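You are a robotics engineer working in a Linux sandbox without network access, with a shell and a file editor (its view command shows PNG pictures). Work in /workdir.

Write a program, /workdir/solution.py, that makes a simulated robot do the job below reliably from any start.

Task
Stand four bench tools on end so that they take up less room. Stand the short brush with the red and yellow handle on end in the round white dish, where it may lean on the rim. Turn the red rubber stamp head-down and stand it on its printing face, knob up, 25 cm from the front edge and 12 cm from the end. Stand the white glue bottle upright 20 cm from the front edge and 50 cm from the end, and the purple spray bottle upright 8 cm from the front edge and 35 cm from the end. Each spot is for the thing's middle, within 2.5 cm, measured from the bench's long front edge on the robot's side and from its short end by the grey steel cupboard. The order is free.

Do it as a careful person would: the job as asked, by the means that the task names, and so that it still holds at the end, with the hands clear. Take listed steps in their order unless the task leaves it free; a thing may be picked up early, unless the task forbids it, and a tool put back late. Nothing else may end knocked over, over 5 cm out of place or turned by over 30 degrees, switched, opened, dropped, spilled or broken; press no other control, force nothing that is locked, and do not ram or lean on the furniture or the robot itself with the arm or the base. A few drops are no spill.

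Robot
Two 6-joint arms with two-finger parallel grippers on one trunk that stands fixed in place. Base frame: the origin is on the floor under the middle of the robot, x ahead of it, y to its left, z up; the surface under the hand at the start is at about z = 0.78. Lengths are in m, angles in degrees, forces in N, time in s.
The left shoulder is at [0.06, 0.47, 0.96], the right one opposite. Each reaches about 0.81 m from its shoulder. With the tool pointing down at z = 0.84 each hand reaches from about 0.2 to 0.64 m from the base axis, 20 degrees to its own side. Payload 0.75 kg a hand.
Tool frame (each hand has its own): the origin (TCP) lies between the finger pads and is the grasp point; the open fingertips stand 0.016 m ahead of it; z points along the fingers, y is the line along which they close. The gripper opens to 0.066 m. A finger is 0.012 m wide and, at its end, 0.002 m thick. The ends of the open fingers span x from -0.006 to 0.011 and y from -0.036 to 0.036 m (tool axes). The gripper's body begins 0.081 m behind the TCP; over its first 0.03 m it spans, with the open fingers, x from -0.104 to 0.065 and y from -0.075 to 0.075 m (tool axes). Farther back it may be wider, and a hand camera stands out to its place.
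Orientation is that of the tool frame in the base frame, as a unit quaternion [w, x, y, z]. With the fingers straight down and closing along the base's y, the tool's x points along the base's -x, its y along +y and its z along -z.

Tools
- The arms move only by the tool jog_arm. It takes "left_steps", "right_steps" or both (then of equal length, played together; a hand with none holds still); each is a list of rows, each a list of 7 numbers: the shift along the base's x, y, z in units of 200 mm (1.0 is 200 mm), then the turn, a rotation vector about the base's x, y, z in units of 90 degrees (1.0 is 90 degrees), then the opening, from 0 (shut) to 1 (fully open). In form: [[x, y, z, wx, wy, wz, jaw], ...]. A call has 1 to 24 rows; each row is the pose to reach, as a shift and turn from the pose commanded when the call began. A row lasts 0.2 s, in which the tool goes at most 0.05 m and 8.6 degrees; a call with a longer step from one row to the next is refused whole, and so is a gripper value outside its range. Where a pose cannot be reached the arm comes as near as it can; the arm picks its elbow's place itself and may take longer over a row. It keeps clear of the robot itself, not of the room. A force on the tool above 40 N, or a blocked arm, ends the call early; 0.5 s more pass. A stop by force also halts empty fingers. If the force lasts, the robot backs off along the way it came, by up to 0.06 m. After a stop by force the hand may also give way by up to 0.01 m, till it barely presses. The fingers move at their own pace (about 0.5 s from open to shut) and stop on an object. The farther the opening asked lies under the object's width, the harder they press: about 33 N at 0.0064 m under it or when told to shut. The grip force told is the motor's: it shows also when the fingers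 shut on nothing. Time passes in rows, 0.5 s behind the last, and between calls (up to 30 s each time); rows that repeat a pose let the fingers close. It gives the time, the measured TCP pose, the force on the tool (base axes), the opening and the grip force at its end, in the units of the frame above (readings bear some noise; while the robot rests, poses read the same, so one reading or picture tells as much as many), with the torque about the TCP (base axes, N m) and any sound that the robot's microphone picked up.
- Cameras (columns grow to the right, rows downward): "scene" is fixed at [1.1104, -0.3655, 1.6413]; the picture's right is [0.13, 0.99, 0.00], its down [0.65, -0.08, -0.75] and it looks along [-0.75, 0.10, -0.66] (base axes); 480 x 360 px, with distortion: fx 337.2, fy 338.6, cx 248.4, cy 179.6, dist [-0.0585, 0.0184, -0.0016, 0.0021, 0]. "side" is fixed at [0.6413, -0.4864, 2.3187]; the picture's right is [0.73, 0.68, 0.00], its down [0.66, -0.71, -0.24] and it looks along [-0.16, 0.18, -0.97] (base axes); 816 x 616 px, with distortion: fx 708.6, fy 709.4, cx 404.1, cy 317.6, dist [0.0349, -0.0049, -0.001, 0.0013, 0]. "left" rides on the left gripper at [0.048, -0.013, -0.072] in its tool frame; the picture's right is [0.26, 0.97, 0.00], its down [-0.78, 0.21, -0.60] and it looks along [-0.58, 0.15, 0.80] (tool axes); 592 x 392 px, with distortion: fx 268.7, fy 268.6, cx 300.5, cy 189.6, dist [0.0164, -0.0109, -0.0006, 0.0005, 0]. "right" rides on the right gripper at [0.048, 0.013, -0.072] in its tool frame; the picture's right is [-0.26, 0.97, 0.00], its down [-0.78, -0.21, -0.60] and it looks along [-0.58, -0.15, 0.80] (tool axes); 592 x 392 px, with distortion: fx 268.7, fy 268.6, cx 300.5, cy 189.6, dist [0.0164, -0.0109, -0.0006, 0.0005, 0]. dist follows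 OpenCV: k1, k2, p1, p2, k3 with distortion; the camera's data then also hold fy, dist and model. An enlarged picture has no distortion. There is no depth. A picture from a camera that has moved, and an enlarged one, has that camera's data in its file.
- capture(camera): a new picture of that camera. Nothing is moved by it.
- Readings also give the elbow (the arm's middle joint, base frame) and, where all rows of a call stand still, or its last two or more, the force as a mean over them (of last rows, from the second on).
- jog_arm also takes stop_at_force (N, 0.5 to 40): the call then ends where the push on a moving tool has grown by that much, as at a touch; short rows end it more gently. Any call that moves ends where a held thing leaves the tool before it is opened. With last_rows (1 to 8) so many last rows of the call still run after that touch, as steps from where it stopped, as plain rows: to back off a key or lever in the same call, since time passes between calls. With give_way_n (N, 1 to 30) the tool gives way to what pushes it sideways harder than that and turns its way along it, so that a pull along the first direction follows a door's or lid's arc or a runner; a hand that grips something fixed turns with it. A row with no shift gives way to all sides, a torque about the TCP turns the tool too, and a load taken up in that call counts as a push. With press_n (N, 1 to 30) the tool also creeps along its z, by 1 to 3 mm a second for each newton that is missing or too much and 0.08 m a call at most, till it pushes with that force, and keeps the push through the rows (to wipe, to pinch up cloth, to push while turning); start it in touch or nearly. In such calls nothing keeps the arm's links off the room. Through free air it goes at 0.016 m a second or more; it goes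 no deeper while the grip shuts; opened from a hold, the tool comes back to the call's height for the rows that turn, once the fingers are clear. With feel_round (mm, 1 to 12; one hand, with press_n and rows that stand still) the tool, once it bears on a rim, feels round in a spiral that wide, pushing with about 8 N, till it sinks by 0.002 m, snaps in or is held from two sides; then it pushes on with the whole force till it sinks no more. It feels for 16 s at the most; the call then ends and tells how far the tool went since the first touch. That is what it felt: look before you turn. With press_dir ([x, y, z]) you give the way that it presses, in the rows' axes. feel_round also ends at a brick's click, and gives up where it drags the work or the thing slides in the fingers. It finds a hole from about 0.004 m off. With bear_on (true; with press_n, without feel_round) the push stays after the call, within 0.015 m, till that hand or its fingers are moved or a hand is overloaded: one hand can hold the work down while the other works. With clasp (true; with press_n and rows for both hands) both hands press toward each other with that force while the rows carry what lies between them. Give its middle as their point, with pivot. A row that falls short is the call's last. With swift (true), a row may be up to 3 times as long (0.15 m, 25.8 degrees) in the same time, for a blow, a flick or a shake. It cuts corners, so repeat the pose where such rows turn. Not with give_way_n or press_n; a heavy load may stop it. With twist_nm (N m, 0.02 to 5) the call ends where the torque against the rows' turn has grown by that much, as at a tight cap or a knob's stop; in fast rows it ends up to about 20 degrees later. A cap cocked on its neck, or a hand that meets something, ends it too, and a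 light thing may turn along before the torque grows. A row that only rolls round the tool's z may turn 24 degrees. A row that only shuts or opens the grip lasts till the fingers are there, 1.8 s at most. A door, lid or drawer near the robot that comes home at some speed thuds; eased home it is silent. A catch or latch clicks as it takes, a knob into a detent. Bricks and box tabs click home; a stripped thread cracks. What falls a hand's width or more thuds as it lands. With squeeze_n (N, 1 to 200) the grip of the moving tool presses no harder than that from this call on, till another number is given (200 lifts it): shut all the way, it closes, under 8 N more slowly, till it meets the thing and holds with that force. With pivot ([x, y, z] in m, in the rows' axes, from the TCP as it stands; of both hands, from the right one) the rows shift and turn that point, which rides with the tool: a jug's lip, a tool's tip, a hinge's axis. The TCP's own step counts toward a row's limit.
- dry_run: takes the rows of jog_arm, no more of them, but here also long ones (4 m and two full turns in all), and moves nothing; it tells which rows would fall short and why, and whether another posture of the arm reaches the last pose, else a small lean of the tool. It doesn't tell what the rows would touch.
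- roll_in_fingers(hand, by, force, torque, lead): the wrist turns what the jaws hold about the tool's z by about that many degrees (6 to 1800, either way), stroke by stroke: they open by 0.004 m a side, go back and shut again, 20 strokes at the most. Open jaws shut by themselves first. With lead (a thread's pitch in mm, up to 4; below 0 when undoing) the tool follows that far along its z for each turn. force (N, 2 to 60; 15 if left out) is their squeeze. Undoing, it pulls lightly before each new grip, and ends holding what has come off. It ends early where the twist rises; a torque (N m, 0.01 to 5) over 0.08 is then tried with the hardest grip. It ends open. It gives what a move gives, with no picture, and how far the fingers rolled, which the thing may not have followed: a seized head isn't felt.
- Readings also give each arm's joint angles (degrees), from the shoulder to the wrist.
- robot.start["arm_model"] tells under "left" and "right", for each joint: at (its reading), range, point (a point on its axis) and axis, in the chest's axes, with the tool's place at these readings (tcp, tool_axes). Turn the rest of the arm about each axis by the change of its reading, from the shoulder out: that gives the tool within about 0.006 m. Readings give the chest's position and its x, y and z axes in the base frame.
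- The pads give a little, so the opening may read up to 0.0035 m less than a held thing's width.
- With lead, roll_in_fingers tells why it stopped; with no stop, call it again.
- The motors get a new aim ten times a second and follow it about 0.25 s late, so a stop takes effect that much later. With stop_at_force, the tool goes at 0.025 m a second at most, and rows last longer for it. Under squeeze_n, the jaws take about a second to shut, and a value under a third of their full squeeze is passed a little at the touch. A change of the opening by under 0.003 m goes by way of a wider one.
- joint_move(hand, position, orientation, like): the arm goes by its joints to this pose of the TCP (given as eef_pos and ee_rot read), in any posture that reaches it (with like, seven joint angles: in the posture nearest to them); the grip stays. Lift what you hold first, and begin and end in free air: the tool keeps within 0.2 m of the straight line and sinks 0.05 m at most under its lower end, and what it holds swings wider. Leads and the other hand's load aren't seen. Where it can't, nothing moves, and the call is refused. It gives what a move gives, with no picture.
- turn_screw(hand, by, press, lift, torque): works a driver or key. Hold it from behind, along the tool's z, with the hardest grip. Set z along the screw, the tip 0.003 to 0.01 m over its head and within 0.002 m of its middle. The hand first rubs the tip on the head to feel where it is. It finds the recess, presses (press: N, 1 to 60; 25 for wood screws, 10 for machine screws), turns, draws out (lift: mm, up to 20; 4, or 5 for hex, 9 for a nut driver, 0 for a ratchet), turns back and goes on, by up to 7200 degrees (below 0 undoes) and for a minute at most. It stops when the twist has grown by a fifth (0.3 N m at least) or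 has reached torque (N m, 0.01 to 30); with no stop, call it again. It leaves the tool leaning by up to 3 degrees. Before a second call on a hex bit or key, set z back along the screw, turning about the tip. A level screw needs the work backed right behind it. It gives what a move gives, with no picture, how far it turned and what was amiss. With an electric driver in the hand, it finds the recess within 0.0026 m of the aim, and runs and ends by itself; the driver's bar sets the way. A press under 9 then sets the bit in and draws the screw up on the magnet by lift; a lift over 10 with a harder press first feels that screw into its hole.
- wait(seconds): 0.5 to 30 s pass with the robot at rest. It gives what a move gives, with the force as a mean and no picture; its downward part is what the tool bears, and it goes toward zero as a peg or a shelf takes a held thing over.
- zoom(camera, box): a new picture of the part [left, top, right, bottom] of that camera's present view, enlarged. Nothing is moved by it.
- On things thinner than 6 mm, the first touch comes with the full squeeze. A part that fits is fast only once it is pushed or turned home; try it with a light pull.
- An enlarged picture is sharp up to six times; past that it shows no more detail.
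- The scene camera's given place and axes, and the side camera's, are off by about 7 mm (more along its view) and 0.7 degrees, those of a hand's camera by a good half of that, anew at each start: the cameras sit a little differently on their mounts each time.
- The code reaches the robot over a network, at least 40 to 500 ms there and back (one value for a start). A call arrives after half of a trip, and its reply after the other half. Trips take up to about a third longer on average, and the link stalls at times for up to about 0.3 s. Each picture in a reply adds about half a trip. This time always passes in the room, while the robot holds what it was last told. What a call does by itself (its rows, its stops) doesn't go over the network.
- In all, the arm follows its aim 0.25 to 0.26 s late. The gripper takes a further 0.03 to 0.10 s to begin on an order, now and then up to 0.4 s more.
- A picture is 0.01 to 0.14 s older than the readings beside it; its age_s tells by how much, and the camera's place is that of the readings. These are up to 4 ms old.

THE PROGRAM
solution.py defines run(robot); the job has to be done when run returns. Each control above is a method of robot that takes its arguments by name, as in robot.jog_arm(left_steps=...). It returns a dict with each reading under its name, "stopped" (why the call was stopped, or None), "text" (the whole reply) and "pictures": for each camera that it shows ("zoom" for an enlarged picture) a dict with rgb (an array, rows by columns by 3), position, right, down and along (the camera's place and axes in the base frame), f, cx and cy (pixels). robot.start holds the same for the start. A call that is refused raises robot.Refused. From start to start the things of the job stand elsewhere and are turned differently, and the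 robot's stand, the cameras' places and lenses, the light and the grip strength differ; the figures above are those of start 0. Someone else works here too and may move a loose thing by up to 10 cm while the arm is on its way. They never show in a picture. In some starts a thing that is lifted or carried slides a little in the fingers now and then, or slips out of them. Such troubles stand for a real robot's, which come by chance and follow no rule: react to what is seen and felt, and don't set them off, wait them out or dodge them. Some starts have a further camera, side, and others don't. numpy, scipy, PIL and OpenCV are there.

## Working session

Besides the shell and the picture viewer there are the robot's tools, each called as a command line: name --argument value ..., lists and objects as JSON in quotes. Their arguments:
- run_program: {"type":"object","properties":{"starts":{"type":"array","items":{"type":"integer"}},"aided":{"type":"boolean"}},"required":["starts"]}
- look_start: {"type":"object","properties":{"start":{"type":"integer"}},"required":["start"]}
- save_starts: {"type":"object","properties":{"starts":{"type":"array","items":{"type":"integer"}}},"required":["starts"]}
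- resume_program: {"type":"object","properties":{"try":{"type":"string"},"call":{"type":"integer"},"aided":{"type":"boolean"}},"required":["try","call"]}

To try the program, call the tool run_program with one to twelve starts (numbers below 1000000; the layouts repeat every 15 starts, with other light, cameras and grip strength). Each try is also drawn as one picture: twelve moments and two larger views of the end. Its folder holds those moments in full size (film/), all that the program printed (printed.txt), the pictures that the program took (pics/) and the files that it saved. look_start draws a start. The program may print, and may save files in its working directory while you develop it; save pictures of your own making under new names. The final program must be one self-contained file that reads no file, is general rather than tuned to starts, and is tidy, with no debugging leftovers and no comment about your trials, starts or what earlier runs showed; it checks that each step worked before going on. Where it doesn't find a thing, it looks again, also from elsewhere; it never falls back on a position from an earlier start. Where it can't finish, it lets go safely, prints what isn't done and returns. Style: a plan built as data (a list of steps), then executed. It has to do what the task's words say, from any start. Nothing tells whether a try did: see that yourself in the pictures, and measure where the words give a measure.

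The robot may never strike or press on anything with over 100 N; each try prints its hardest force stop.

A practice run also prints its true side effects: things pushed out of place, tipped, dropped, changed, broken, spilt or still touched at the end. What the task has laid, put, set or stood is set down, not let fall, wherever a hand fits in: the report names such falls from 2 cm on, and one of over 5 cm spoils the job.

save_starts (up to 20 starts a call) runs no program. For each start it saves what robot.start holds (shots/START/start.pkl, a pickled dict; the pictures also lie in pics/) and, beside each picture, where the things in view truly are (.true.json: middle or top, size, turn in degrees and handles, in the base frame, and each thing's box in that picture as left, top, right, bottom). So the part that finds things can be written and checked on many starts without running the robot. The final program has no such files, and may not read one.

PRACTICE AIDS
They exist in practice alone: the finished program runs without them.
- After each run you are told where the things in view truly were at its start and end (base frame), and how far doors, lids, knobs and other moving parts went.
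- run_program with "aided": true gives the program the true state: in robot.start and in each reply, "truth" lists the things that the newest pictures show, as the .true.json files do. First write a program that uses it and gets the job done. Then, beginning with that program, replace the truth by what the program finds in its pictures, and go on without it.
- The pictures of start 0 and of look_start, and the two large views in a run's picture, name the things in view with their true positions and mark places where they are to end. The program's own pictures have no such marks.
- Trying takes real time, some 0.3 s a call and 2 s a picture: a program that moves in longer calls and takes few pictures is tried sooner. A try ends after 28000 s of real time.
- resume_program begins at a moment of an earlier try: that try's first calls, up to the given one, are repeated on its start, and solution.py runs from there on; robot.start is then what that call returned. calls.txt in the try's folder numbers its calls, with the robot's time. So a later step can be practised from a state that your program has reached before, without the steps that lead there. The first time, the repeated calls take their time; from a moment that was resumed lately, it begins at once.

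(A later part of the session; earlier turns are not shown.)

```bash
cd /workdir; sed -n 520,1050p solution.py
```

```text
# -------------------------------------------------------------------------------- calibration

CAMERA_SPREAD = np.r_[[0.007] * 3, [0.7 * DEG] * 3]     # how far a fixed camera's given pose is off


@dataclass
class Station:
    """The pictures that one camera took from one place."""
    views: list
    arm: Linkage = None
    q: np.ndarray = None

    def __post_init__(self):
        self.given = self.pose = self.views[0].pose
        self.specks = find_specks(self.views[0])
        for view in self.views[1:]:
            self.specks = self.specks.joined(find_specks(view), self.given)


def link_up(stations):
    """Lays the specks of all stations on those of the first; returns the stations that fit."""
    marks, linked = stations[0].specks.marks(stations[0].pose), stations[:1]
    first_error = np.diag(np.r_[[0.012] * 3, [0.7 * DEG] * 3] ** 2)
    for station in stations[1:] * 2:
        if any(station is other for other in linked):
            continue
        guess, covariance = station.given, np.diag(CAMERA_SPREAD ** 2)
        if station.arm:
            guess, slope = station.arm.expect_camera(station.q)
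            covariance = slope @ station.arm.covariance @ slope.T
        match = match_specks(station.specks, marks, guess, covariance + first_error, least=12)
        if match:
            station.pose = match.pose
            linked.append(station)
            marks = np.vstack([marks, np.delete(station.specks.marks(match.pose), match.specks, 0)])
    return linked


def calibrate(stations, arms):
    """Finds the camera poses and arm errors with which all pictures show each speck in one place.

    Returns the stations that could be used, and the specks as landmarks.
    """
    stations = link_up(stations)
    shared = PLAY.start * len(arms)
    scale = np.concatenate([ERROR_SPREAD[:PLAY.start]] * len(arms)
                           + [ERROR_SPREAD[PLAY] if station.arm else CAMERA_SPREAD for station in stations])
    spread = np.concatenate([station.specks.spread / (station.pose[2, 3] - TOP) for station in stations])
    counts = [len(station.specks.signs) for station in stations]

    def cameras(x):
        errors = dict(zip(arms, np.split((x * scale)[:shared], len(arms))))
        return [station.arm.camera(station.q, np.r_[errors[station.arm], own]) if station.arm
                else nudged(station.given, own)
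                for station, own in zip(stations, (x * scale)[shared:].reshape(-1, 6))]

    def sightings(poses):
        return np.vstack([station.specks.marks(pose) for station, pose in zip(stations, poses)])

    def scatter(x):
        """The landmarks, and how far each sighting is off."""
        poses = cameras(x)
        points, noise = sightings(poses), spread * np.repeat([pose[2, 3] - TOP for pose in poses], counts)
        weight = trust / noise ** 2
        marks = np.stack([np.bincount(names, weight * p) / np.bincount(names, weight) for p in points.T], -1)
        return marks, (points - marks[names])[:, :2] / noise[:, None]

    x, poses = np.zeros(len(scale)), [station.pose for station in stations]
    for _ in range(2):
        names = fclusterdata(sightings(poses), 0.003, "distance", method="average") - 1
        trust = np.ones(len(names))
        for step in range(5):
            if step > 1:
                trust = 1 / (1 + (scatter(x)[1] ** 2).sum(1) / 2)
            slope = (jacobian(lambda at: scatter(at)[1], x) * np.sqrt(trust)[:, None, None]).reshape(-1, len(x))
            miss = (scatter(x)[1] * np.sqrt(trust)[:, None]).ravel()
            covariance = inverse(slope.T @ slope + np.eye(len(x)))
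            x -= covariance @ (slope.T @ miss + x)
        poses = cameras(x)
    for station, pose in zip(stations, poses):
        station.pose = pose
        for view in station.views:
            view.pose = pose
    for arm, own in zip(arms, np.split(np.arange(shared), len(arms))):
        arm.errors[:PLAY.start] = (x * scale)[own]
        arm.covariance[:PLAY.start, :PLAY.start] = (covariance * np.outer(scale, scale))[np.ix_(own, own)]
    return stations, scatter(x)[0][np.bincount(names) > 1]


def find_bench(views):
    """The frame in the bench's near corner: x runs from the front edge, -y from the short end."""
    rims = {0: [], 1: []}
    for view in views:
        plan = view.sample(view.rgb, FLOOR_PLAN)
        off = tints(cv2.GaussianBlur(plan, (0, 0), 1)) - view.tint
        top = (abs(off[..., 0]) < 0.16) & (abs(off[..., 1]) < 0.15) & (off[..., 2] > -0.65)
        beyond = (off[..., 2] < -0.65) & plan.any(-1)
        for axis, outward in ((0, -1), (1, 1)):
            step = np.logical_and.reduce([np.roll(beyond if k > 0 else top, -k * outward, axis)
                                          for k in (-12, -6, -3, 0, 1, 3, 6, 12)])
            points = FLOOR_PLAN[step]
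            # Seen from outside, the bench's side would pass for its top.
            rims[axis].append(points[(points - view.pose[:3, 3])[:, axis] * outward > 0.02, :2])
    best = None
    for yaw in np.arange(-20, 20, 0.2) * DEG:
        votes, corner = 0, np.zeros(3)
        for axis, points in rims.items():
            across = np.vstack(points) @ turn(Z, yaw)[:2, axis]
            tally, levels = np.histogram(across, 2000, (-1, 1))
            tally = ndimage.gaussian_filter1d(tally.astype(float), 1.5)
            votes, corner[axis] = votes + tally.max(), levels[tally.argmax()] + MM / 2
        if best is None or votes > best[0]:
            best = votes, turn(Z, yaw) @ shift(corner + TOP * Z)
    return best[1]


# ------------------------------------------------------------------------------------- shapes

class Piece:
    """A convex part of a thing, spanned by level rings: (z, half length, half width[, x]) in mm."""

    def __init__(self, colours, *rings, y=0, square=2):
        angles = np.arange(24) * 15 * DEG
        outline = np.c_[np.cos(angles), np.sin(angles), 0 * angles]
        outline = np.sign(outline) * abs(outline) ** (2 / square)
        self.colours = colours
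        self.corners = MM * np.vstack([outline * (length, width, 0) + (sum(x), y, z) for z, length, width, *x in rings])
        self.middle = self.corners.mean(0)
        self.faces = ConvexHull(self.corners).equations

    def holds(self, points, margin=0.0):
        return (points @ self.faces[:, :3].T + self.faces[:, 3] <= margin).all(-1)


@dataclass
class Grip:
    """A way to hold a thing."""
    tool: np.ndarray            # in the thing's frame
    width: float
    cost: float

    @property
    def opening(self):
        return min(self.width + 0.022, OPENING)


def grips(point, width, rounds, tilts, best_tilt=0, short=0, cost=0):
    """Grips on a point (mm) from these directions round the thing's axis, and tilted this far off it."""
    return [Grip(shift(np.multiply(point, MM)) @ turn(Z, round_ * DEG) @ turn(Y, (180 + tilt) * DEG)
                 @ shift(-short * MM * Z), width * MM, cost + ((abs(tilt) - best_tilt) / 30) ** 2)
            for round_ in rounds for tilt in {*tilts, *np.negative(tilts)}]


class Shape:
    """A kind of thing. Standing as it should, it has its foot at the origin and its z axis up."""

    def __init__(self, name, pieces, downs, grips=()):
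        self.name, self.pieces, self.grips = name, pieces, grips
        self.corners = np.vstack([piece.corners for piece in pieces])
        self.palette = np.array([0] + [piece.colours for piece in pieces], np.uint8)
        self.height = self.corners[:, 2].max()
        self.middle = (self.corners.min(0) + self.corners.max(0)) / 2
        self.rests = [self.resting(down) for down in downs]
        self.probes = [(piece.colours, (0.75 * piece.corners + 0.25 * piece.middle)[::5])
                       for piece in pieces if not piece.colours & BENCH]

    def resting(self, down):
        """Its pose on the bench, over the base's origin, with this direction of its own downward."""
        pose = frame(Rotation.align_vectors([-Z], [down])[0].as_matrix()) @ shift(-self.middle)
        return shift((TOP - placed(pose, self.corners)[:, 2].min()) * Z) @ pose

    def settled(self, pose):
        """The pose at rest on the bench that is nearest to this one."""
        rest = max(self.rests, key=lambda rest: rest[2, :3] @ pose[2, :3])
        rotation = pose[:3, :3] @ rest[:3, :3].T
        yaw = np.arctan2(rotation[1, 0] - rotation[0, 1], rotation[0, 0] + rotation[1, 1])
        return shift(self.centre(pose) * (1, 1, 0)) @ turn(Z, yaw) @ rest

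    def centre(self, pose):
        return pose[..., :3, :3] @ self.middle + pose[..., :3, 3]


NEUTRAL = WHITE | DARK | OTHER
SHADED_WHITE = NEUTRAL | BENCH      # low white walls take on the colour of the bench
BRUSH = Shape("brush", [
    Piece(YELLOW, (3, 17, 5), (8, 20, 5), (46, 20, 5), (56, 17, 5), y=-5, square=5),
    Piece(YELLOW | ORANGE | DARK | OTHER, (0, 17, 5), (46, 17, 5), y=5, square=6),
    Piece(RED, (56, 16.5, 5), (82, 12.5, 5), y=-5, square=4),
    Piece(RED, (82, 12.5, 5), (108, 14, 5), (116, 13.5, 5), y=-5, square=4),
    Piece(YELLOW, (116, 13.5, 5), (127, 11, 5), (132, 6, 4), y=-5, square=4),
], downs=[-Z, -Y, Y + 0.1 * Z, X + 0.06 * Z, -X + 0.06 * Z],
    grips=[grip for z, width, cost in ((96, 27, 0), (84, 25, 1), (110, 28, 1), (40, 40, 2))
           for grip in grips((0, -5, z), width, (90, 270), range(45, 116, 10), best_tilt=75, short=10, cost=cost)]
    + grips((0, -5, 96), 10, (0, 180), range(45, 116, 10), best_tilt=75, cost=2))
STAMP = Shape("stamp", [
    Piece(RED, (0, 29, 14), (3, 29, 14), square=12),
    Piece(NEUTRAL | RED, (3, 30, 15), (29, 30, 15), square=12),
    Piece(RED, (29, 10, 10), (47, 9, 9)),
    Piece(RED, (47, 9, 9), (53, 13.5, 13.5), (60, 15.5, 15.5), (67, 13, 13), (72, 5, 5)),
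], downs=[-Z, Y, -Y, X + 0.45 * Z],
    grips=grips((0, 0, 60), 28, range(0, 360, 90), range(0, 131, 10), best_tilt=70, short=2))
GLUE = Shape("glue bottle", [
    Piece(SHADED_WHITE | PURPLE, (0, 31, 19), (5, 33, 21), (88, 33, 21), square=2.5),
    Piece(WHITE, (88, 32.5, 20.5), (98, 31.5, 20), (130, 11, 11), square=2.2),
    Piece(PURPLE, (132, 14.3, 14.3), (148, 14.3, 14.3), (151, 8, 8)),
    Piece(PURPLE, (151, 6.5, 6.5), (175, 3.5, 3.5)),
], downs=[-Z, Y, -Y],
    grips=grips((0, 0, 140), 29, range(0, 360, 30), range(0, 91, 15), short=4))
SPRAY = Shape("spray bottle", [
    Piece(PURPLE | NEUTRAL | ORANGE, (0, 39, 23), (5, 41, 25), (80, 41, 25), square=2.2),
    Piece(PURPLE, (80, 40, 24), (95, 35, 21.5), (138, 12.5, 12.5)),
    Piece(PURPLE, (138, 12.5, 12.5), (163, 12.5, 12.5)),
    Piece(ORANGE, (163, 16, 16), (182, 16, 16)),
    Piece(ORANGE | NEUTRAL, (182, 10.5, 10.5), (197, 10.5, 10.5)),
    Piece(WHITE, (197, 41.5, 12.5, -2.5), (220, 35, 12.5, -8), (225, 31, 10, -11), square=8),
    Piece(WHITE, (182, 3, 11, 39), (197, 9, 12.5, 30), square=8),
    Piece(ORANGE | YELLOW, (206, 6.5, 7.5, -51), (222, 6.5, 7.5, -51), square=8),
    Piece(ORANGE, (156, 3, 5, -43), (197, 5, 5, -38), square=8),
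], downs=[-Z, Y + 0.05 * Z, -Y + 0.05 * Z],
    grips=grips((0, 0, 172), 31, (0, 180), (0, 10, 20), short=6)
    + grips((0, 0, 145), 25, (90, 270), range(50, 91, 10), best_tilt=70, short=2, cost=12))
DISH = Shape("dish", [
    Piece(SHADED_WHITE, (0, 40, 40), (40, 43.5, 43.5)),
    Piece(WHITE, (40, 44.5, 44.5), (46, 44, 44)),
], downs=[-Z])
DISH_FLOOR, DISH_RADIUS = 0.008, 0.036


def draw(shape, pose, view):
    """A picture of which piece should show where (0 for none), and the pieces' outlines in space."""
    canvas, outlines = np.zeros(view.colours.shape, np.uint8), {}
    ranges = np.linalg.norm(placed(pose, np.array([piece.middle for piece in shape.pieces])) - view.pose[:3, 3], axis=1)
    for k in np.argsort(-ranges):
        corners = shape.pieces[k].corners
        pixels, depth = view.project(placed(pose, corners))
        if depth.min() > 0.015:
            hull = cv2.convexHull(pixels.astype(np.float32), returnPoints=False)[:, 0]
            cv2.fillConvexPoly(canvas, np.rint(pixels[hull] * 16).astype(np.int32), int(k) + 1, shift=4)
            outlines[k + 1] = corners[hull]
    return canvas, outlines


def find_edges(shape, pose, view, reach):
    """Seeks the outlines of the pieces in a picture, up to reach from where the pose has them.

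    Returns points of the shape, the directions in space in which their edges were sought, and
    how far along these they were found (NaN for nowhere).
    """
    canvas, outlines = draw(shape, pose, view)
    palette = shape.palette
    points, ahead, owners = [np.zeros((0, 3))], [np.zeros((0, 3))], [np.zeros(0, int)]
    for owner, ring in outlines.items():
        if palette[owner] & BENCH:
            continue
        ring = np.vstack([ring, ring[:1]])
        along = np.r_[0, np.cumsum(np.linalg.norm(np.diff(ring, axis=0), axis=1))]
        marks = np.arange(0, along[-1] - 0.0005, 0.004)
        for points_, lead in ((points, 0), (ahead, 0.0005)):
            points_.append(np.stack([np.interp(marks + lead, along, part) for part in ring.T], -1))
        owners.append(np.full(len(marks), owner))
    points, owners = np.vstack(points), np.concatenate(owners)
    pixels, depth = view.project(placed(pose, points))
    tangent = view.project(placed(pose, np.vstack(ahead)))[0] - pixels
    normal = tangent[:, ::-1] * (1, -1) / (np.linalg.norm(tangent, axis=1, keepdims=True) + 1e-9)
    own = palette[owners]
    shows = ((pick(canvas, pixels - 1.5 * normal) == owners) & (pick(canvas, pixels + 1.5 * normal) != owners)
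             & (palette[pick(canvas, pixels + 1.5 * normal)] & own == 0))
    # No edge is expected where the picture ends, where a dark hand is in front, or where dark meets dark.
    shows &= view.colours_at(pixels - 1.5 * normal) & (own | ~np.uint8(DARK)) > 0
    shows &= view.colours_at(pixels + 0.004 * normal * view.focal / depth[:, None]) & own != DARK
    points, pixels, depth, normal, own = (a[shows] for a in (points, pixels, depth, normal, own))

    step, window = 0.0005, 5
    offsets = np.arange(-reach / step - window, reach / step + window + 1) * step
    colours = view.colours_at(pixels[:, None] + (normal * view.focal / depth[:, None])[:, None] * offsets[:, None])
    inside = np.cumsum((colours & own[:, None]) > 0, axis=1)
    outside = np.cumsum((colours & ~own[:, None]) > 0, axis=1)
    contrast = (inside[:, window:-window] - inside[:, :-2 * window]
                + outside[:, 2 * window:] - outside[:, window:-window]) / (2 * window)
    offsets = offsets[window:-window] + step / 2
    best = (contrast - 0.08 * abs(offsets) / reach).argmax(1)
    gaps = np.where(contrast[np.arange(len(best)), best] > 0.85, offsets[best], np.nan)
    rays = (placed(pose, points) - view.pose[:3, 3]) @ view.pose[:3, :3] / depth[:, None]
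    across = np.c_[normal, -(normal * rays[:, :2]).sum(1)] @ view.pose[:3, :3].T
    return points, across, gaps


@dataclass
class Sighting:
    pose: np.ndarray
    edges: int                  # points of the outlines that lie on edges in the pictures
    share: float                # of the points that should
    bare: float                 # share of the thing's area in which the bench shows instead

    @property
    def sure(self):
        return self.edges > 25 and self.merit > 0.25

    @property
    def plain(self):
        return self.edges > 50 and self.merit > 0.6

    @property
    def merit(self):
        return self.share - 2 * self.bare

    @property
    def evidence(self):
        return self.edges * max(self.merit, 0)


# How a thing may be off from a guess: on the bench, propped up in some way, and in the tool's axes.
RESTING = np.array([0.02, 0.02, 0.0003, 0.3 * DEG, 0.3 * DEG, 20 * DEG])
PROPPED = np.array([0.01, 0.01, 0.003, 10 * DEG, 10 * DEG, 15 * DEG])
FIXED = np.array([0.002, 0.002, 0.001, DEG, DEG, DEG])
HELD = np.array([0.006, 0.002, 0.006, 5 * DEG, 12 * DEG, 5 * DEG])


def fit(shape, guess, views, spread=RESTING, hinge=None):
    """The pose near the guess at which the shape's outlines lie best on the pictures' edges.

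    The thing may have shifted along, and turned about, the axes of the hinge frame by about the spread.
    """
    hinge = shift(shape.centre(guess)) if hinge is None else hinge
    pivot = (inverse(guess) @ hinge)[:3, 3]
    basis = np.kron(np.eye(2), hinge[:3, :3]) * spread
    x, pose = np.zeros(6), guess
    for reach in (0.012, 0.008, 0.005, 0.003, 0.003):
        slopes, gaps = [], []
        for view in views:
            points, across, gap = find_edges(shape, pose, view, reach)
            arms = (points - pivot) @ pose[:3, :3].T
            slopes.append(np.c_[across, np.cross(arms, across)] @ basis)
            gaps.append(gap)
        slope, gaps = np.vstack(slopes), np.concatenate(gaps)
        found, change = np.isfinite(gaps), np.zeros(6)
        slope, gap = slope[found], gaps[found]
        for _ in range(4):
            weight = 1 / (1 + ((gap - slope @ change) / (reach / 2)) ** 2) ** 2 / 0.004 ** 2
            change = np.linalg.solve(slope.T * weight @ slope + np.eye(6), slope.T * weight @ gap - x)
        x += change
        pose = nudged(guess @ shift(pivot), basis @ x) @ shift(-pivot)
    edges = int((abs(gap - slope @ change) < 0.002).sum())
    distinct = (shape.palette > 0) & (shape.palette & BENCH == 0)
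    shown = np.concatenate([view.colours[distinct[draw(shape, pose, view)[0]]] for view in views])
    return Sighting(pose, edges, edges / max(len(gaps), 1), np.mean(np.r_[shown[shown > 0] == BENCH, True]))


def cells(points):
    return np.rint((points - VOXELS[0, 0, 0]) / CELL).astype(int)


def colour_support(shape, views):
    """For each colour of the shape, how well the pictures agree that it fills each voxel; BENCH counts bare views."""
    voxels = np.stack([view.colours_at(view.voxel_pixels) for view in views])
    support = {BENCH: (voxels == BENCH).sum(0, dtype=np.float32)}
    for colours in {piece.colours for piece in shape.pieces if not piece.colours & BENCH}:
        support[colours] = ((voxels & colours) > 0).sum(0, dtype=np.float32) - 3 * support[BENCH]
    return support


def resting_guesses(shape, support, allowed):
    """The poses on the bench, likeliest first, at which the pictures show the shape's colours."""
    pad, (rows, columns), found = 28, allowed.shape, []
    layers = {colours: np.pad(votes, ((pad, pad), (pad, pad), (0, 0))).transpose(2, 0, 1).copy()
              for colours, votes in support.items()}
    for rest in shape.rests:
        best, best_yaw = np.full(allowed.shape, -np.inf), np.zeros(allowed.shape)
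        for yaw in np.arange(0, 360, 15) * DEG:
            pose, score = turn(Z, yaw) @ rest, np.zeros(allowed.shape, np.float32)
            outline = placed(pose, shape.corners)
            outline = outline[ConvexHull(outline[:, :2]).vertices] * (1, 1, 0)
            around = outline * (1 + 0.012 / np.linalg.norm(outline, axis=1, keepdims=True))
            for colours, points in [(colours, placed(pose, points)) for colours, points in shape.probes] + [(BENCH, around)]:
                spots = np.rint((points - (0, 0, TOP + CELL / 2)) / CELL).astype(int) + (pad, pad, 0)
                votes = sum(layers[colours][max(k, 0), i:i + rows, j:j + columns] for i, j, k in spots)
                score += np.log1p(4 * np.maximum(votes, 0) / len(spots))
            best_yaw[score > best], best = yaw, np.maximum(best, score)
        peaks = (best == ndimage.maximum_filter(best, 7)) & allowed & (best > 0)
        found += [(best[i, j], shift(VOXELS[i, j, 0] * (1, 1, 0)) @ turn(Z, best_yaw[i, j]) @ rest)
                  for i, j in zip(*np.nonzero(peaks))]
    return [pose for _, pose in sorted(found, key=lambda entry: -entry[0])]


def propped_guesses(shape, support, allowed):
    """Poses in any attitude at which the pictures show the shape's colours; found by trial and refinement."""
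    def scores(poses):
        total = 0
        for colours, points in shape.probes:
            spots = np.clip(cells(placed(poses, points)), 0, np.array(VOXELS.shape[:3]) - 1)
            total += np.log1p(4 * np.maximum(support[colours][tuple(np.moveaxis(spots, -1, 0))].mean(-1), 0))
        return total

    random = np.random.default_rng(0)
    colours = next(colours for colours, _ in shape.probes if not colours & NEUTRAL)
    votes = ndimage.gaussian_filter(support[colours], 1)[..., 2:14].max(2) * allowed
    peaks = np.nonzero((votes == ndimage.maximum_filter(votes, 7)) & (votes > 0))
    for peak in VOXELS[:, :, 0][peaks][np.argsort(-votes[peaks])[:4]]:
        poses = frame(Rotation.random(5000, random).as_matrix(), peak + random.normal(0, 0.025, (5000, 3)))
        for spread in (1, 0.7, 0.5, 0.3, 0.2, 0):
            poses[:, 2, 3] += TOP + 0.004 - placed(poses, shape.corners[::3] - shape.middle)[..., 2].min(1)
            best = np.repeat(poses[np.argsort(-scores(poses @ shift(-shape.middle)))[:20]], 50, axis=0)
            poses = nudged(best, random.normal(0, spread * np.repeat([0.006, 12 * DEG], 3), (len(best), 6)))
        yield poses[0] @ shift(-shape.middle)


def favoured(likely, others):
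    """The likely sighting, unless one of the others fits the pictures clearly better; None if neither is sure."""
    return max((sighting for sighting in (likely, *others) if sighting and sighting.sure), default=None,
               key=lambda sighting: sighting.evidence * (1.3 if sighting is likely else 1))


def rolled(shape, guesses, views):
    """The best fit of a propped thing whose turn about its own axis is not known."""
    rolls = turn(Z, np.arange(0, 360, 30) * DEG)
    return favoured(None, (fit(shape, guess @ roll, views, PROPPED) for guess in guesses for roll in rolls))


def search(shape, views, allowed):
    """Finds a thing that rests on the bench or is propped up on something; None if the pictures do not show it."""
    support = colour_support(shape, views)
    sighting = favoured(None, (fit(shape, pose, views) for pose in resting_guesses(shape, support, allowed)[:5]))
    if shape.grips and not (sighting and sighting.evidence > 150 and sighting.merit > 0.5):
        propped = rolled(shape, propped_guesses(shape, support, allowed), views)
        sighting = favoured(sighting, [propped and rolled(shape, [propped.pose], views)])
    return sighting


# --------------------------------------------------------------------------------------- room

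STAND_FRONT, STAND_TOP = 0.175, 0.835   # the robot's own stand
BLUR = 0.003                            # by which outlines come out too wide
CUPBOARD = 0.38                         # how far behind the bench's front edge the cupboard may begin


def plain_bench(view):
    """The pixels that show nothing but the bench top, clean and plain."""
    off = tints(cv2.GaussianBlur(view.rgb, (0, 0), 1.5)) - view.tint.astype(np.float32)
    plain = (cv2.inRange(off, (-0.05, -0.045, -0.45), (0.12, 0.06, 0.3)) > 0) & (view.colours == BENCH)
    gaps = ndimage.label(~plain)[0]
    return shrunk(plain | (np.bincount(gaps.ravel())[gaps] < 60), 2)


def filled(shape, pose):
    """The voxels that a thing takes up."""
    taken = np.zeros(VOXELS.shape[:3], bool)
    ends = cells(placed(pose, shape.corners))
    box = tuple(slice(max(low, 0), max(high + 1, 0)) for low, high in zip(ends.min(0), ends.max(0)))
    points = placed(inverse(pose), VOXELS[box])
    taken[box] = np.any([piece.holds(points, CELL / 3) for piece in shape.pieces], axis=0)
    return taken


def uncovered(view, things, views):
    """The pixels in which none of these things shows, nor the fingers, which are dark in all of a hand's views."""
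    covered = np.zeros(view.colours.shape, bool)
    if view.camera in SIDES:
        covered = np.all([other.colours & (DARK | OTHER) for other in views if other.camera == view.camera], axis=0)
    for shape, pose in things.items():
        covered |= draw(shape, pose, view)[0] > 0
    return shrunk(~covered, 4)


class Room:
    """The bench, and the space that whatever else stands on it may take up."""

    def __init__(self, bench, views, things):
        self.bench = bench
        self.free = np.zeros(VOXELS.shape[:3], bool)
        self.votes = np.zeros(VOXELS.shape[:3], np.int8)    # for and against something being there
        for view in views:
            eye = view.pose[:3, 3].astype(np.float32)
            behind = eye + (VOXELS - eye) * (eye[2] - TOP) / np.maximum(eye[2] - VOXELS[..., 2:], MM)
            colours = pick(view.colours * uncovered(view, things, views), view.voxel_pixels)
            colours *= self.inward(behind) > 0.01
            self.votes += (colours > BENCH).astype(np.int8) - (colours == BENCH)
            self.free |= pick(plain_bench(view), view.voxel_pixels)
        for shape, pose in things.items():
            self.free[ndimage.binary_dilation(filled(shape, pose).any(2), iterations=2)] = True
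        self.depths = ndimage.distance_transform_edt(self.clutter()) * CELL
        self.feet = VOXELS[:, :, 1][ndimage.binary_erosion((self.depths[..., 1] > 0) & (self.votes[..., 1] > 3))]

    def disturbed(self, views):
        """Whether the pictures show bare bench where clutter stood."""
        return any(pick(plain_bench(view), view.project(self.feet)[0]).sum() > 20 for view in views)

    def inward(self, points):
        """How far points lie within the bench's front edge and end."""
        offsets = points - self.bench[:3, 3]
        return np.minimum(offsets @ self.bench[:3, 0], -offsets @ self.bench[:3, 1])

    def clutter(self):
        """The voxels that are taken, or may be, by what stands on the bench."""
        feet = ~self.free[..., :3].all(2) & (self.inward(VOXELS[:, :, 0]) > 0.025)
        near = ndimage.distance_transform_edt(~ndimage.binary_opening(feet, np.ones((2, 2)))) * CELL < 0.022
        solid = ndimage.binary_opening(~self.free & (self.votes > 1), np.ones((2, 2, 1)))
        begun = np.logical_or.accumulate(solid & (VOXELS[..., 2] < TOP + 0.08), axis=2)
        ended = np.logical_or.accumulate(begun & (self.free | (self.votes < 0)), axis=2)
        patches = ndimage.label(near & begun.any(2), np.ones((3, 3)))[0]
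        grounded = ~ended & ((patches > 0) & (np.bincount(patches.ravel())[patches] > 15))[..., None]
        # What is tall may jut out over its foot, wherever nothing was seen through.
        unseen = ndimage.binary_opening(~self.free & (self.votes >= 0), np.ones((3, 3, 3)))
        unseen &= ndimage.binary_dilation(grounded.any(2))[..., None] & (VOXELS[..., 2] > TOP + 0.13)
        return grounded | ndimage.binary_dilation(grounded & unseen, np.ones((3, 3, 1)), iterations=14, mask=unseen)


class Space:
    """Tells how far points are from the clutter, the given things and the furniture."""

    def __init__(self, room, things, shave=0.0):
        """The clutter is mapped on the large side; shave takes that much off it all round."""
        taken = np.zeros(VOXELS.shape[:3], bool)
        for shape, pose in things.items():
            taken |= filled(shape, pose)
        clutter, things = (ndimage.distance_transform_edt(~solid) * CELL - CELL / 2
                           for solid in (room.depths > shave, taken))
        self.bench, self.field = room.bench, np.minimum(clutter + BLUR * (clutter > 0), things)

    def gaps(self, points):
        spots = (points - VOXELS[0, 0, 0]) / CELL
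        inside = np.clip(spots, 0, np.array(self.field.shape) - 1)
        gaps = np.hypot(ndimage.map_coordinates(self.field, np.moveaxis(inside, -1, 0), order=1) + CELL / 2,
                        np.linalg.norm(spots - inside, axis=-1) * CELL) - CELL / 2
        on_bench = (points - self.bench[:3, 3]) @ self.bench[:3, :3]
        stand = np.maximum(points[..., 0] - STAND_FRONT, points[..., 2] - STAND_TOP)
        cupboard = np.maximum(CUPBOARD - on_bench[..., 0], -on_bench[..., 1])
        return np.minimum.reduce([gaps, stand, cupboard])


# ----------------------------------------------------------------------------------- planning
```

```bash
cd /workdir; sed -n 1050,1290p solution.py
```

```text
# Balls (x, y, z, radius) that cover the hand, in the tool's axes; a finger's y counts from its pad.
FINGER = MM * np.array([(3, 2, 11, 5), (2, 6, 0, 8), (0, 9, -15, 12), (0, 12, -35, 17),
                        (15, 17, -60, 18), (-15, 17, -60, 18)])
BODY = MM * np.array([(0, 55, -95, 30), (0, 20, -95, 30), (0, -20, -95, 30), (0, -55, -95, 30),
                      (-80, 0, -108, 33), (-45, 0, -110, 30), (52, 0, -82, 22),
                      (0, 0, -135, 45), (0, 0, -180, 40), (0, 0, -215, 40)])
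HAND_BALLS = np.vstack([FINGER, FINGER * (1, -1, 1, 1), BODY])
PARTING = np.repeat([Y / 2, -Y / 2, 0 * Y], [len(FINGER), len(FINGER), len(BODY)], axis=0)
FOREARM_RADIUS = 0.04
HOVER = shift(-0.085 * Z)       # from a grip back to where the hand is clear of the thing
MARGIN = 0.025                  # the gap that is kept wherever it can be


def arm_gaps(space, arm, q, opening):
    """How far the balls of an arm are from obstacles, and from the bench top."""
    balls = HAND_BALLS[:, :3] + np.multiply.outer(opening, PARTING)
    tool, elbow = arm.tool(q), arm.links(q)[2][..., None, :3, 3]
    forearm = elbow + np.linspace(0.4, 0.85, 3)[:, None] * (placed(tool, -np.array([HAND])) - elbow)
    centres = np.concatenate([placed(tool, balls), forearm], -2)
    radii = np.r_[HAND_BALLS[:, 3], [FOREARM_RADIUS] * 3]
    return space.gaps(centres) - radii, centres[..., 2] - radii - TOP


def crowding(gaps):
    return (np.maximum(MARGIN - gaps, 0) / 0.01) ** 2


def grip_costs(space, arm, poses, grips):
    """What speaks against each grip on a thing at each pose; infinite where it cannot be done."""
    tools = poses[:, None] @ np.array([grip.tool for grip in grips])
    costs = np.full(tools.shape[:2], np.inf)
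    tips = tools[..., 2, 3] + 0.015 * tools[..., 2, 2] - 0.03 * abs(tools[..., 2, 1])
    chosen = tuple(np.argwhere((tips > TOP - 0.005) & (tools[..., 2, 2] < 0)).T)
    tools = tools[chosen]
    stages = np.stack([tools, tools @ shift(HOVER[:3, 3] / 2), tools @ HOVER, shift(0.05 * Z) @ tools], 1)
    q = arm.joints(stages)
    reached = (abs(q - q[:, :1]) < 50 * DEG).all((1, 2))
    chosen, q = tuple(index[reached] for index in chosen), q[reached]
    gaps, heights = arm_gaps(space, arm, q, np.array([grip.opening for grip in grips])[chosen[1], None])
    gaps = np.minimum(gaps.min((1, 2)), heights[..., 2 * len(FINGER):].min((1, 2)))
    slack = np.minimum(q - JOINT_LOW, JOINT_HIGH - q).min(1)
    costs[chosen] = np.where(gaps > 0.001, crowding(gaps) + (np.maximum(2 - slack / (7 * DEG), 0) ** 2).sum(1), np.inf)
    return costs + [grip.cost / 2 for grip in grips]


def standing_costs(space, shape, poses):
    """What speaks against setting a thing down at each pose."""
    gaps = space.gaps(placed(poses, shape.corners[::2])).min(-1)
    return np.where(gaps > 0.002, crowding(gaps), np.inf)


@dataclass
class Transfer:
    arm: Arm
    grip: Grip
    targets: np.ndarray         # poses to set the thing down at, any one of them
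    final: bool                 # or only a stage on its way
    cost: float


def turning(arm, grips, start, ends):
    """How far the joints have to turn to carry a thing from start to each end, in each grip."""
    tools = np.array([grip.tool for grip in grips])
    return np.nan_to_num(abs(arm.joints(ends[:, None] @ tools) - arm.joints(start @ tools)).max(-1)) / 2


def usable(costs, grips):
    """The grips that can be used at some pose, and the least that speaks against each."""
    least = costs.min(0)
    return [grip for grip, cost in zip(grips, least) if np.isfinite(cost)], least[np.isfinite(least)]


def stages_for(space, room, shape, pose):
    """Free poses on the bench to which the thing could be shifted and turned as it lies or stands."""
    spots = VOXELS[::6, ::6, 0].reshape(-1, 3).astype(float)
    near = np.linalg.norm(spots - shape.centre(pose), axis=1) < 0.35
    spots = spots[near & (abs(spots[:, 1]) < 0.4) & (room.inward(spots) > 0.05) & (space.gaps(spots) > 0.05)] * (1, 1, 0)
    rest = shift(-shape.centre(pose) * (1, 1, 0)) @ shape.settled(pose)
    poses = (shift(spots)[:, None] @ turn(Z, np.arange(0, 360, 20) * DEG) @ rest).reshape(-1, 4, 4)
    return poses[standing_costs(space, shape, poses) < 0.5]


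def plan_transfer(space, room, arms, shape, pose, goals, goal_costs):
    """The best way to bring a thing to one of the goals, or to a stage from which that can be done."""
    if np.isinf(goal_costs).all():
        raise Blocked("its place is taken")
    picks = {arm: usable(grip_costs(space, arm, pose[None], shape.grips), shape.grips) for arm in arms}
    picks = {arm: pick for arm, pick in picks.items() if pick[0]}
    if not picks:
        raise Blocked("no hand gets at it")

    def best(targets, further, final):
        options = []
        for arm, (grips, first) in picks.items():
            costs = (first + grip_costs(space, arm, targets, grips) + turning(arm, grips, pose, targets)
                     + further[:, None])
            target, grip = np.unravel_index(costs.argmin(), costs.shape)
            options.append(Transfer(arm, grips[grip], targets if final else targets[[target]], final, costs.min()))
        return min(options, key=lambda option: option.cost)

    transfer = best(goals, goal_costs, True)
    stages = stages_for(space, room, shape, pose) if transfer.cost - goal_costs.min() > 9 else []
    if len(stages):
        onward = np.full(len(stages), np.inf)
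        for arm in arms:
            grips, last = usable(grip_costs(space, arm, goals, shape.grips) + goal_costs[:, None], shape.grips)
            if grips:
                onward = np.minimum(onward, (grip_costs(space, arm, stages, grips) + last).min(1))
        way = np.linalg.norm(shape.centre(stages) - shape.centre(pose), axis=1)
        transfer = min(transfer, best(stages, onward + 4 + 5 * way, False), key=lambda option: option.cost)
    if np.isinf(transfer.cost):
        raise Blocked("no hand can stand it in its place")
    return transfer


RISES = np.array([0, 0.015, 0.03, 0.05, 0.075, 0.1, 0.14, 0.19])
DETOURS = np.array([(0, 0, 0), (0, 0, 0.04), (0, 0, 0.1), (0, 0, 0.2)]
                   + [turn(Z, k * 45 * DEG)[:3, 0] * reach for k in range(8) for reach in (0.05, 0.11)])


def plan_route(space, arm, goal, load=None):
    """The legs (up, across, down) of a clear way to the goal's readings; load is points of a held thing."""
    def weigh(corners, fine=0):
        """The costs of ways through these corners, with a fine for touching, and their tightest gaps."""
        shares = np.linspace(0, 1, 14)[:, None]
        q = np.concatenate([a[:, None] + shares * (b - a)[:, None] for a, b in zip(corners, corners[1:])], 1)
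        gaps, heights = arm_gaps(space, arm, q, arm.width)
        gaps, tools, toll = np.minimum(gaps, heights).min(-1), arm.tool(q), 1
        if load is not None:
            points = placed(tools, load)
            height = points[..., 2].min(-1) - TOP
            gaps = np.minimum.reduce([gaps, space.gaps(points).min(-1), height + 0.005])
            toll = 1 + height / 0.04
        distance, angle = apart(tools[:, 1:].reshape(-1, 4, 4), tools[:, :-1].reshape(-1, 4, 4))
        steps = (distance + 0.08 * angle).reshape(len(q), -1)
        return ((toll + 6 * crowding(gaps) + fine * (gaps < 0))[:, 1:] * steps).sum(1), gaps.min(1)

    ends = []
    for q in (arm.q, goal):
        rises = np.vstack([q, arm.joints(shift(RISES[1:, None] * Z) @ arm.tool(q))])
        rises = rises[(abs(rises - q) < 60 * DEG).all(1)]
        ends.append((rises, *weigh([np.broadcast_to(q, rises.shape), rises])))
    (ups, up_costs, up_gaps), (downs, down_costs, down_gaps) = ends
    middles = (ups[:, None] + downs) / 2
    vias = np.concatenate([arm.joints(shift(DETOURS) @ arm.tool(middles)[:, :, None]),
                           np.clip(middles - np.array([0, 20, 10, 0, 0, 0]) * DEG, JOINT_LOW, JOINT_HIGH)[:, :, None]], 2)
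    up, down, via = np.nonzero((abs(vias - middles[:, :, None]) < 60 * DEG).all(-1))
    costs, gaps = weigh([ups[up], vias[up, down, via], downs[down]], fine=500)
    gaps = np.minimum.reduce([gaps, up_gaps[up], down_gaps[down]])
    clear = gaps > min(up_gaps[0], down_gaps[0], 0.008) - 0.004
    if not clear.any():
        raise Trouble("there is no clear way")
    k = np.where(clear, costs + up_costs[up] + down_costs[down], np.inf).argmin()
    return [[ups[up[k]]]] * bool(up[k]) + [[vias[up[k], down[k], via[k]], downs[down[k]]]] + [[goal]] * bool(down[k])


# ------------------------------------------------------------------------------------ looking

# Readings at which a hand's camera looks over the bench, from well above all that stands on it.
LOOKOUTS = np.array([[80, 35, 40, -50, 105, -155], [80, -20, 115, -55, 90, -55], [15, 20, 75, 65, 105, 30],
                     [20, 30, 50, 50, 105, 100], [75, 30, 45, -25, 80, 155]]) * DEG
TILES = [np.array([(x, y, z) for x in (0.18, 0.62) for y in band for z in (TOP, TOP + 0.1)])
         for band in ((-0.45, -0.1), (-0.17, 0.17), (0.1, 0.45))]


class Eyes:
    """Takes pictures whose cameras' poses are known exactly."""

    def __init__(self, robot, arms):
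        self.robot, self.arms, self.marks = robot, arms, None
        self.swings = cycle(np.outer([0, 8, -8], np.eye(6)[0]) * DEG)     # no tour looks from where the last did
        pictures = robot.start["pictures"]
        self.fixed = [View(camera, pictures[camera]) for camera in ("scene", "side") if camera in pictures]

    def enlarge(self, whole, boxes):
        """Pictures of these sets of points from one fixed camera."""
        views = []
        for points in boxes:
            pixels = np.clip(whole.project(points)[0], 0, whole.size).astype(int)
            if np.ptp(pixels, axis=0).min() > 20:
                reply = self.robot.zoom(camera=whole.camera, box=pixels.min(0).tolist() + pixels.max(0).tolist())
                views.append(View(whole.camera, reply["pictures"]["zoom"]))
                views[-1].pose = whole.pose
        return views

    def zoom(self, points, margin):
        """Pictures of what is within a margin of these points, from the fixed cameras."""
        around = (points[:, None] + margin * np.array([X, -X, Y, -Y])).reshape(-1, 3)
        return [view for whole in self.fixed for view in self.enlarge(whole, [around])]

    def capture(self, arm):
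        view = View(arm.side, self.robot.capture(camera=arm.side)["pictures"][arm.side])
        arm.q = arm.readings(view)
        return view

    def glance(self, arm):
        """A picture from a hand; the specks in it also tell where the hand truly is."""
        view = self.capture(arm)
        view.pose, slope = arm.expect_camera(arm.q)
        match = match_specks(find_specks(view), self.marks, view.pose, 4 * slope @ arm.covariance @ slope.T, least=7)
        if match:
            arm.learn(arm.q, match)
        view.pose = arm.camera(arm.q)
        return view

    def tour(self):
        """Takes each arm from its parking pose through the lookouts, and yields it at each."""
        lookouts = LOOKOUTS + next(self.swings)
        for arm in self.arms:
            for q in lookouts:
                arm.glide([(arm.q + q) / 2 - np.array([0, 8, 8, 0, 0, 0]) * DEG, q])
                yield arm
            arm.glide([PARK])

    def survey(self):
        """Pictures of the whole workplace from all sides. The first survey also calibrates."""
        tiles = [self.enlarge(whole, TILES) for whole in self.fixed]
        if self.marks is not None:
            return sum(tiles, []) + [self.glance(arm) for arm in self.tour()]
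        stations = [Station(views) for views in tiles if views]
        stations += [Station([self.capture(arm)], arm, arm.q) for arm in self.tour()]
        stations, marks = calibrate(stations, self.arms)
        if any(sum(station.arm is arm for station in stations) < 2 for arm in self.arms):
            raise Trouble("the cameras cannot be matched to each other")
        poses = {station.views[0].camera: station.pose for station in stations}
        self.marks, self.fixed = marks, [whole for whole in self.fixed if whole.camera in poses]
        for whole in self.fixed:
            whole.pose = poses[whole.camera]
        return [view for station in stations for view in station.views]


# -------------------------------------------------------------------------------------- steps

YAWS = turn(Z, np.arange(0, 360, 15) * DEG)


@dataclass
class Step:
    thing: Shape
    run_up = np.eye(4)          # from where it is set down back to where it is lowered, in its own axes
```

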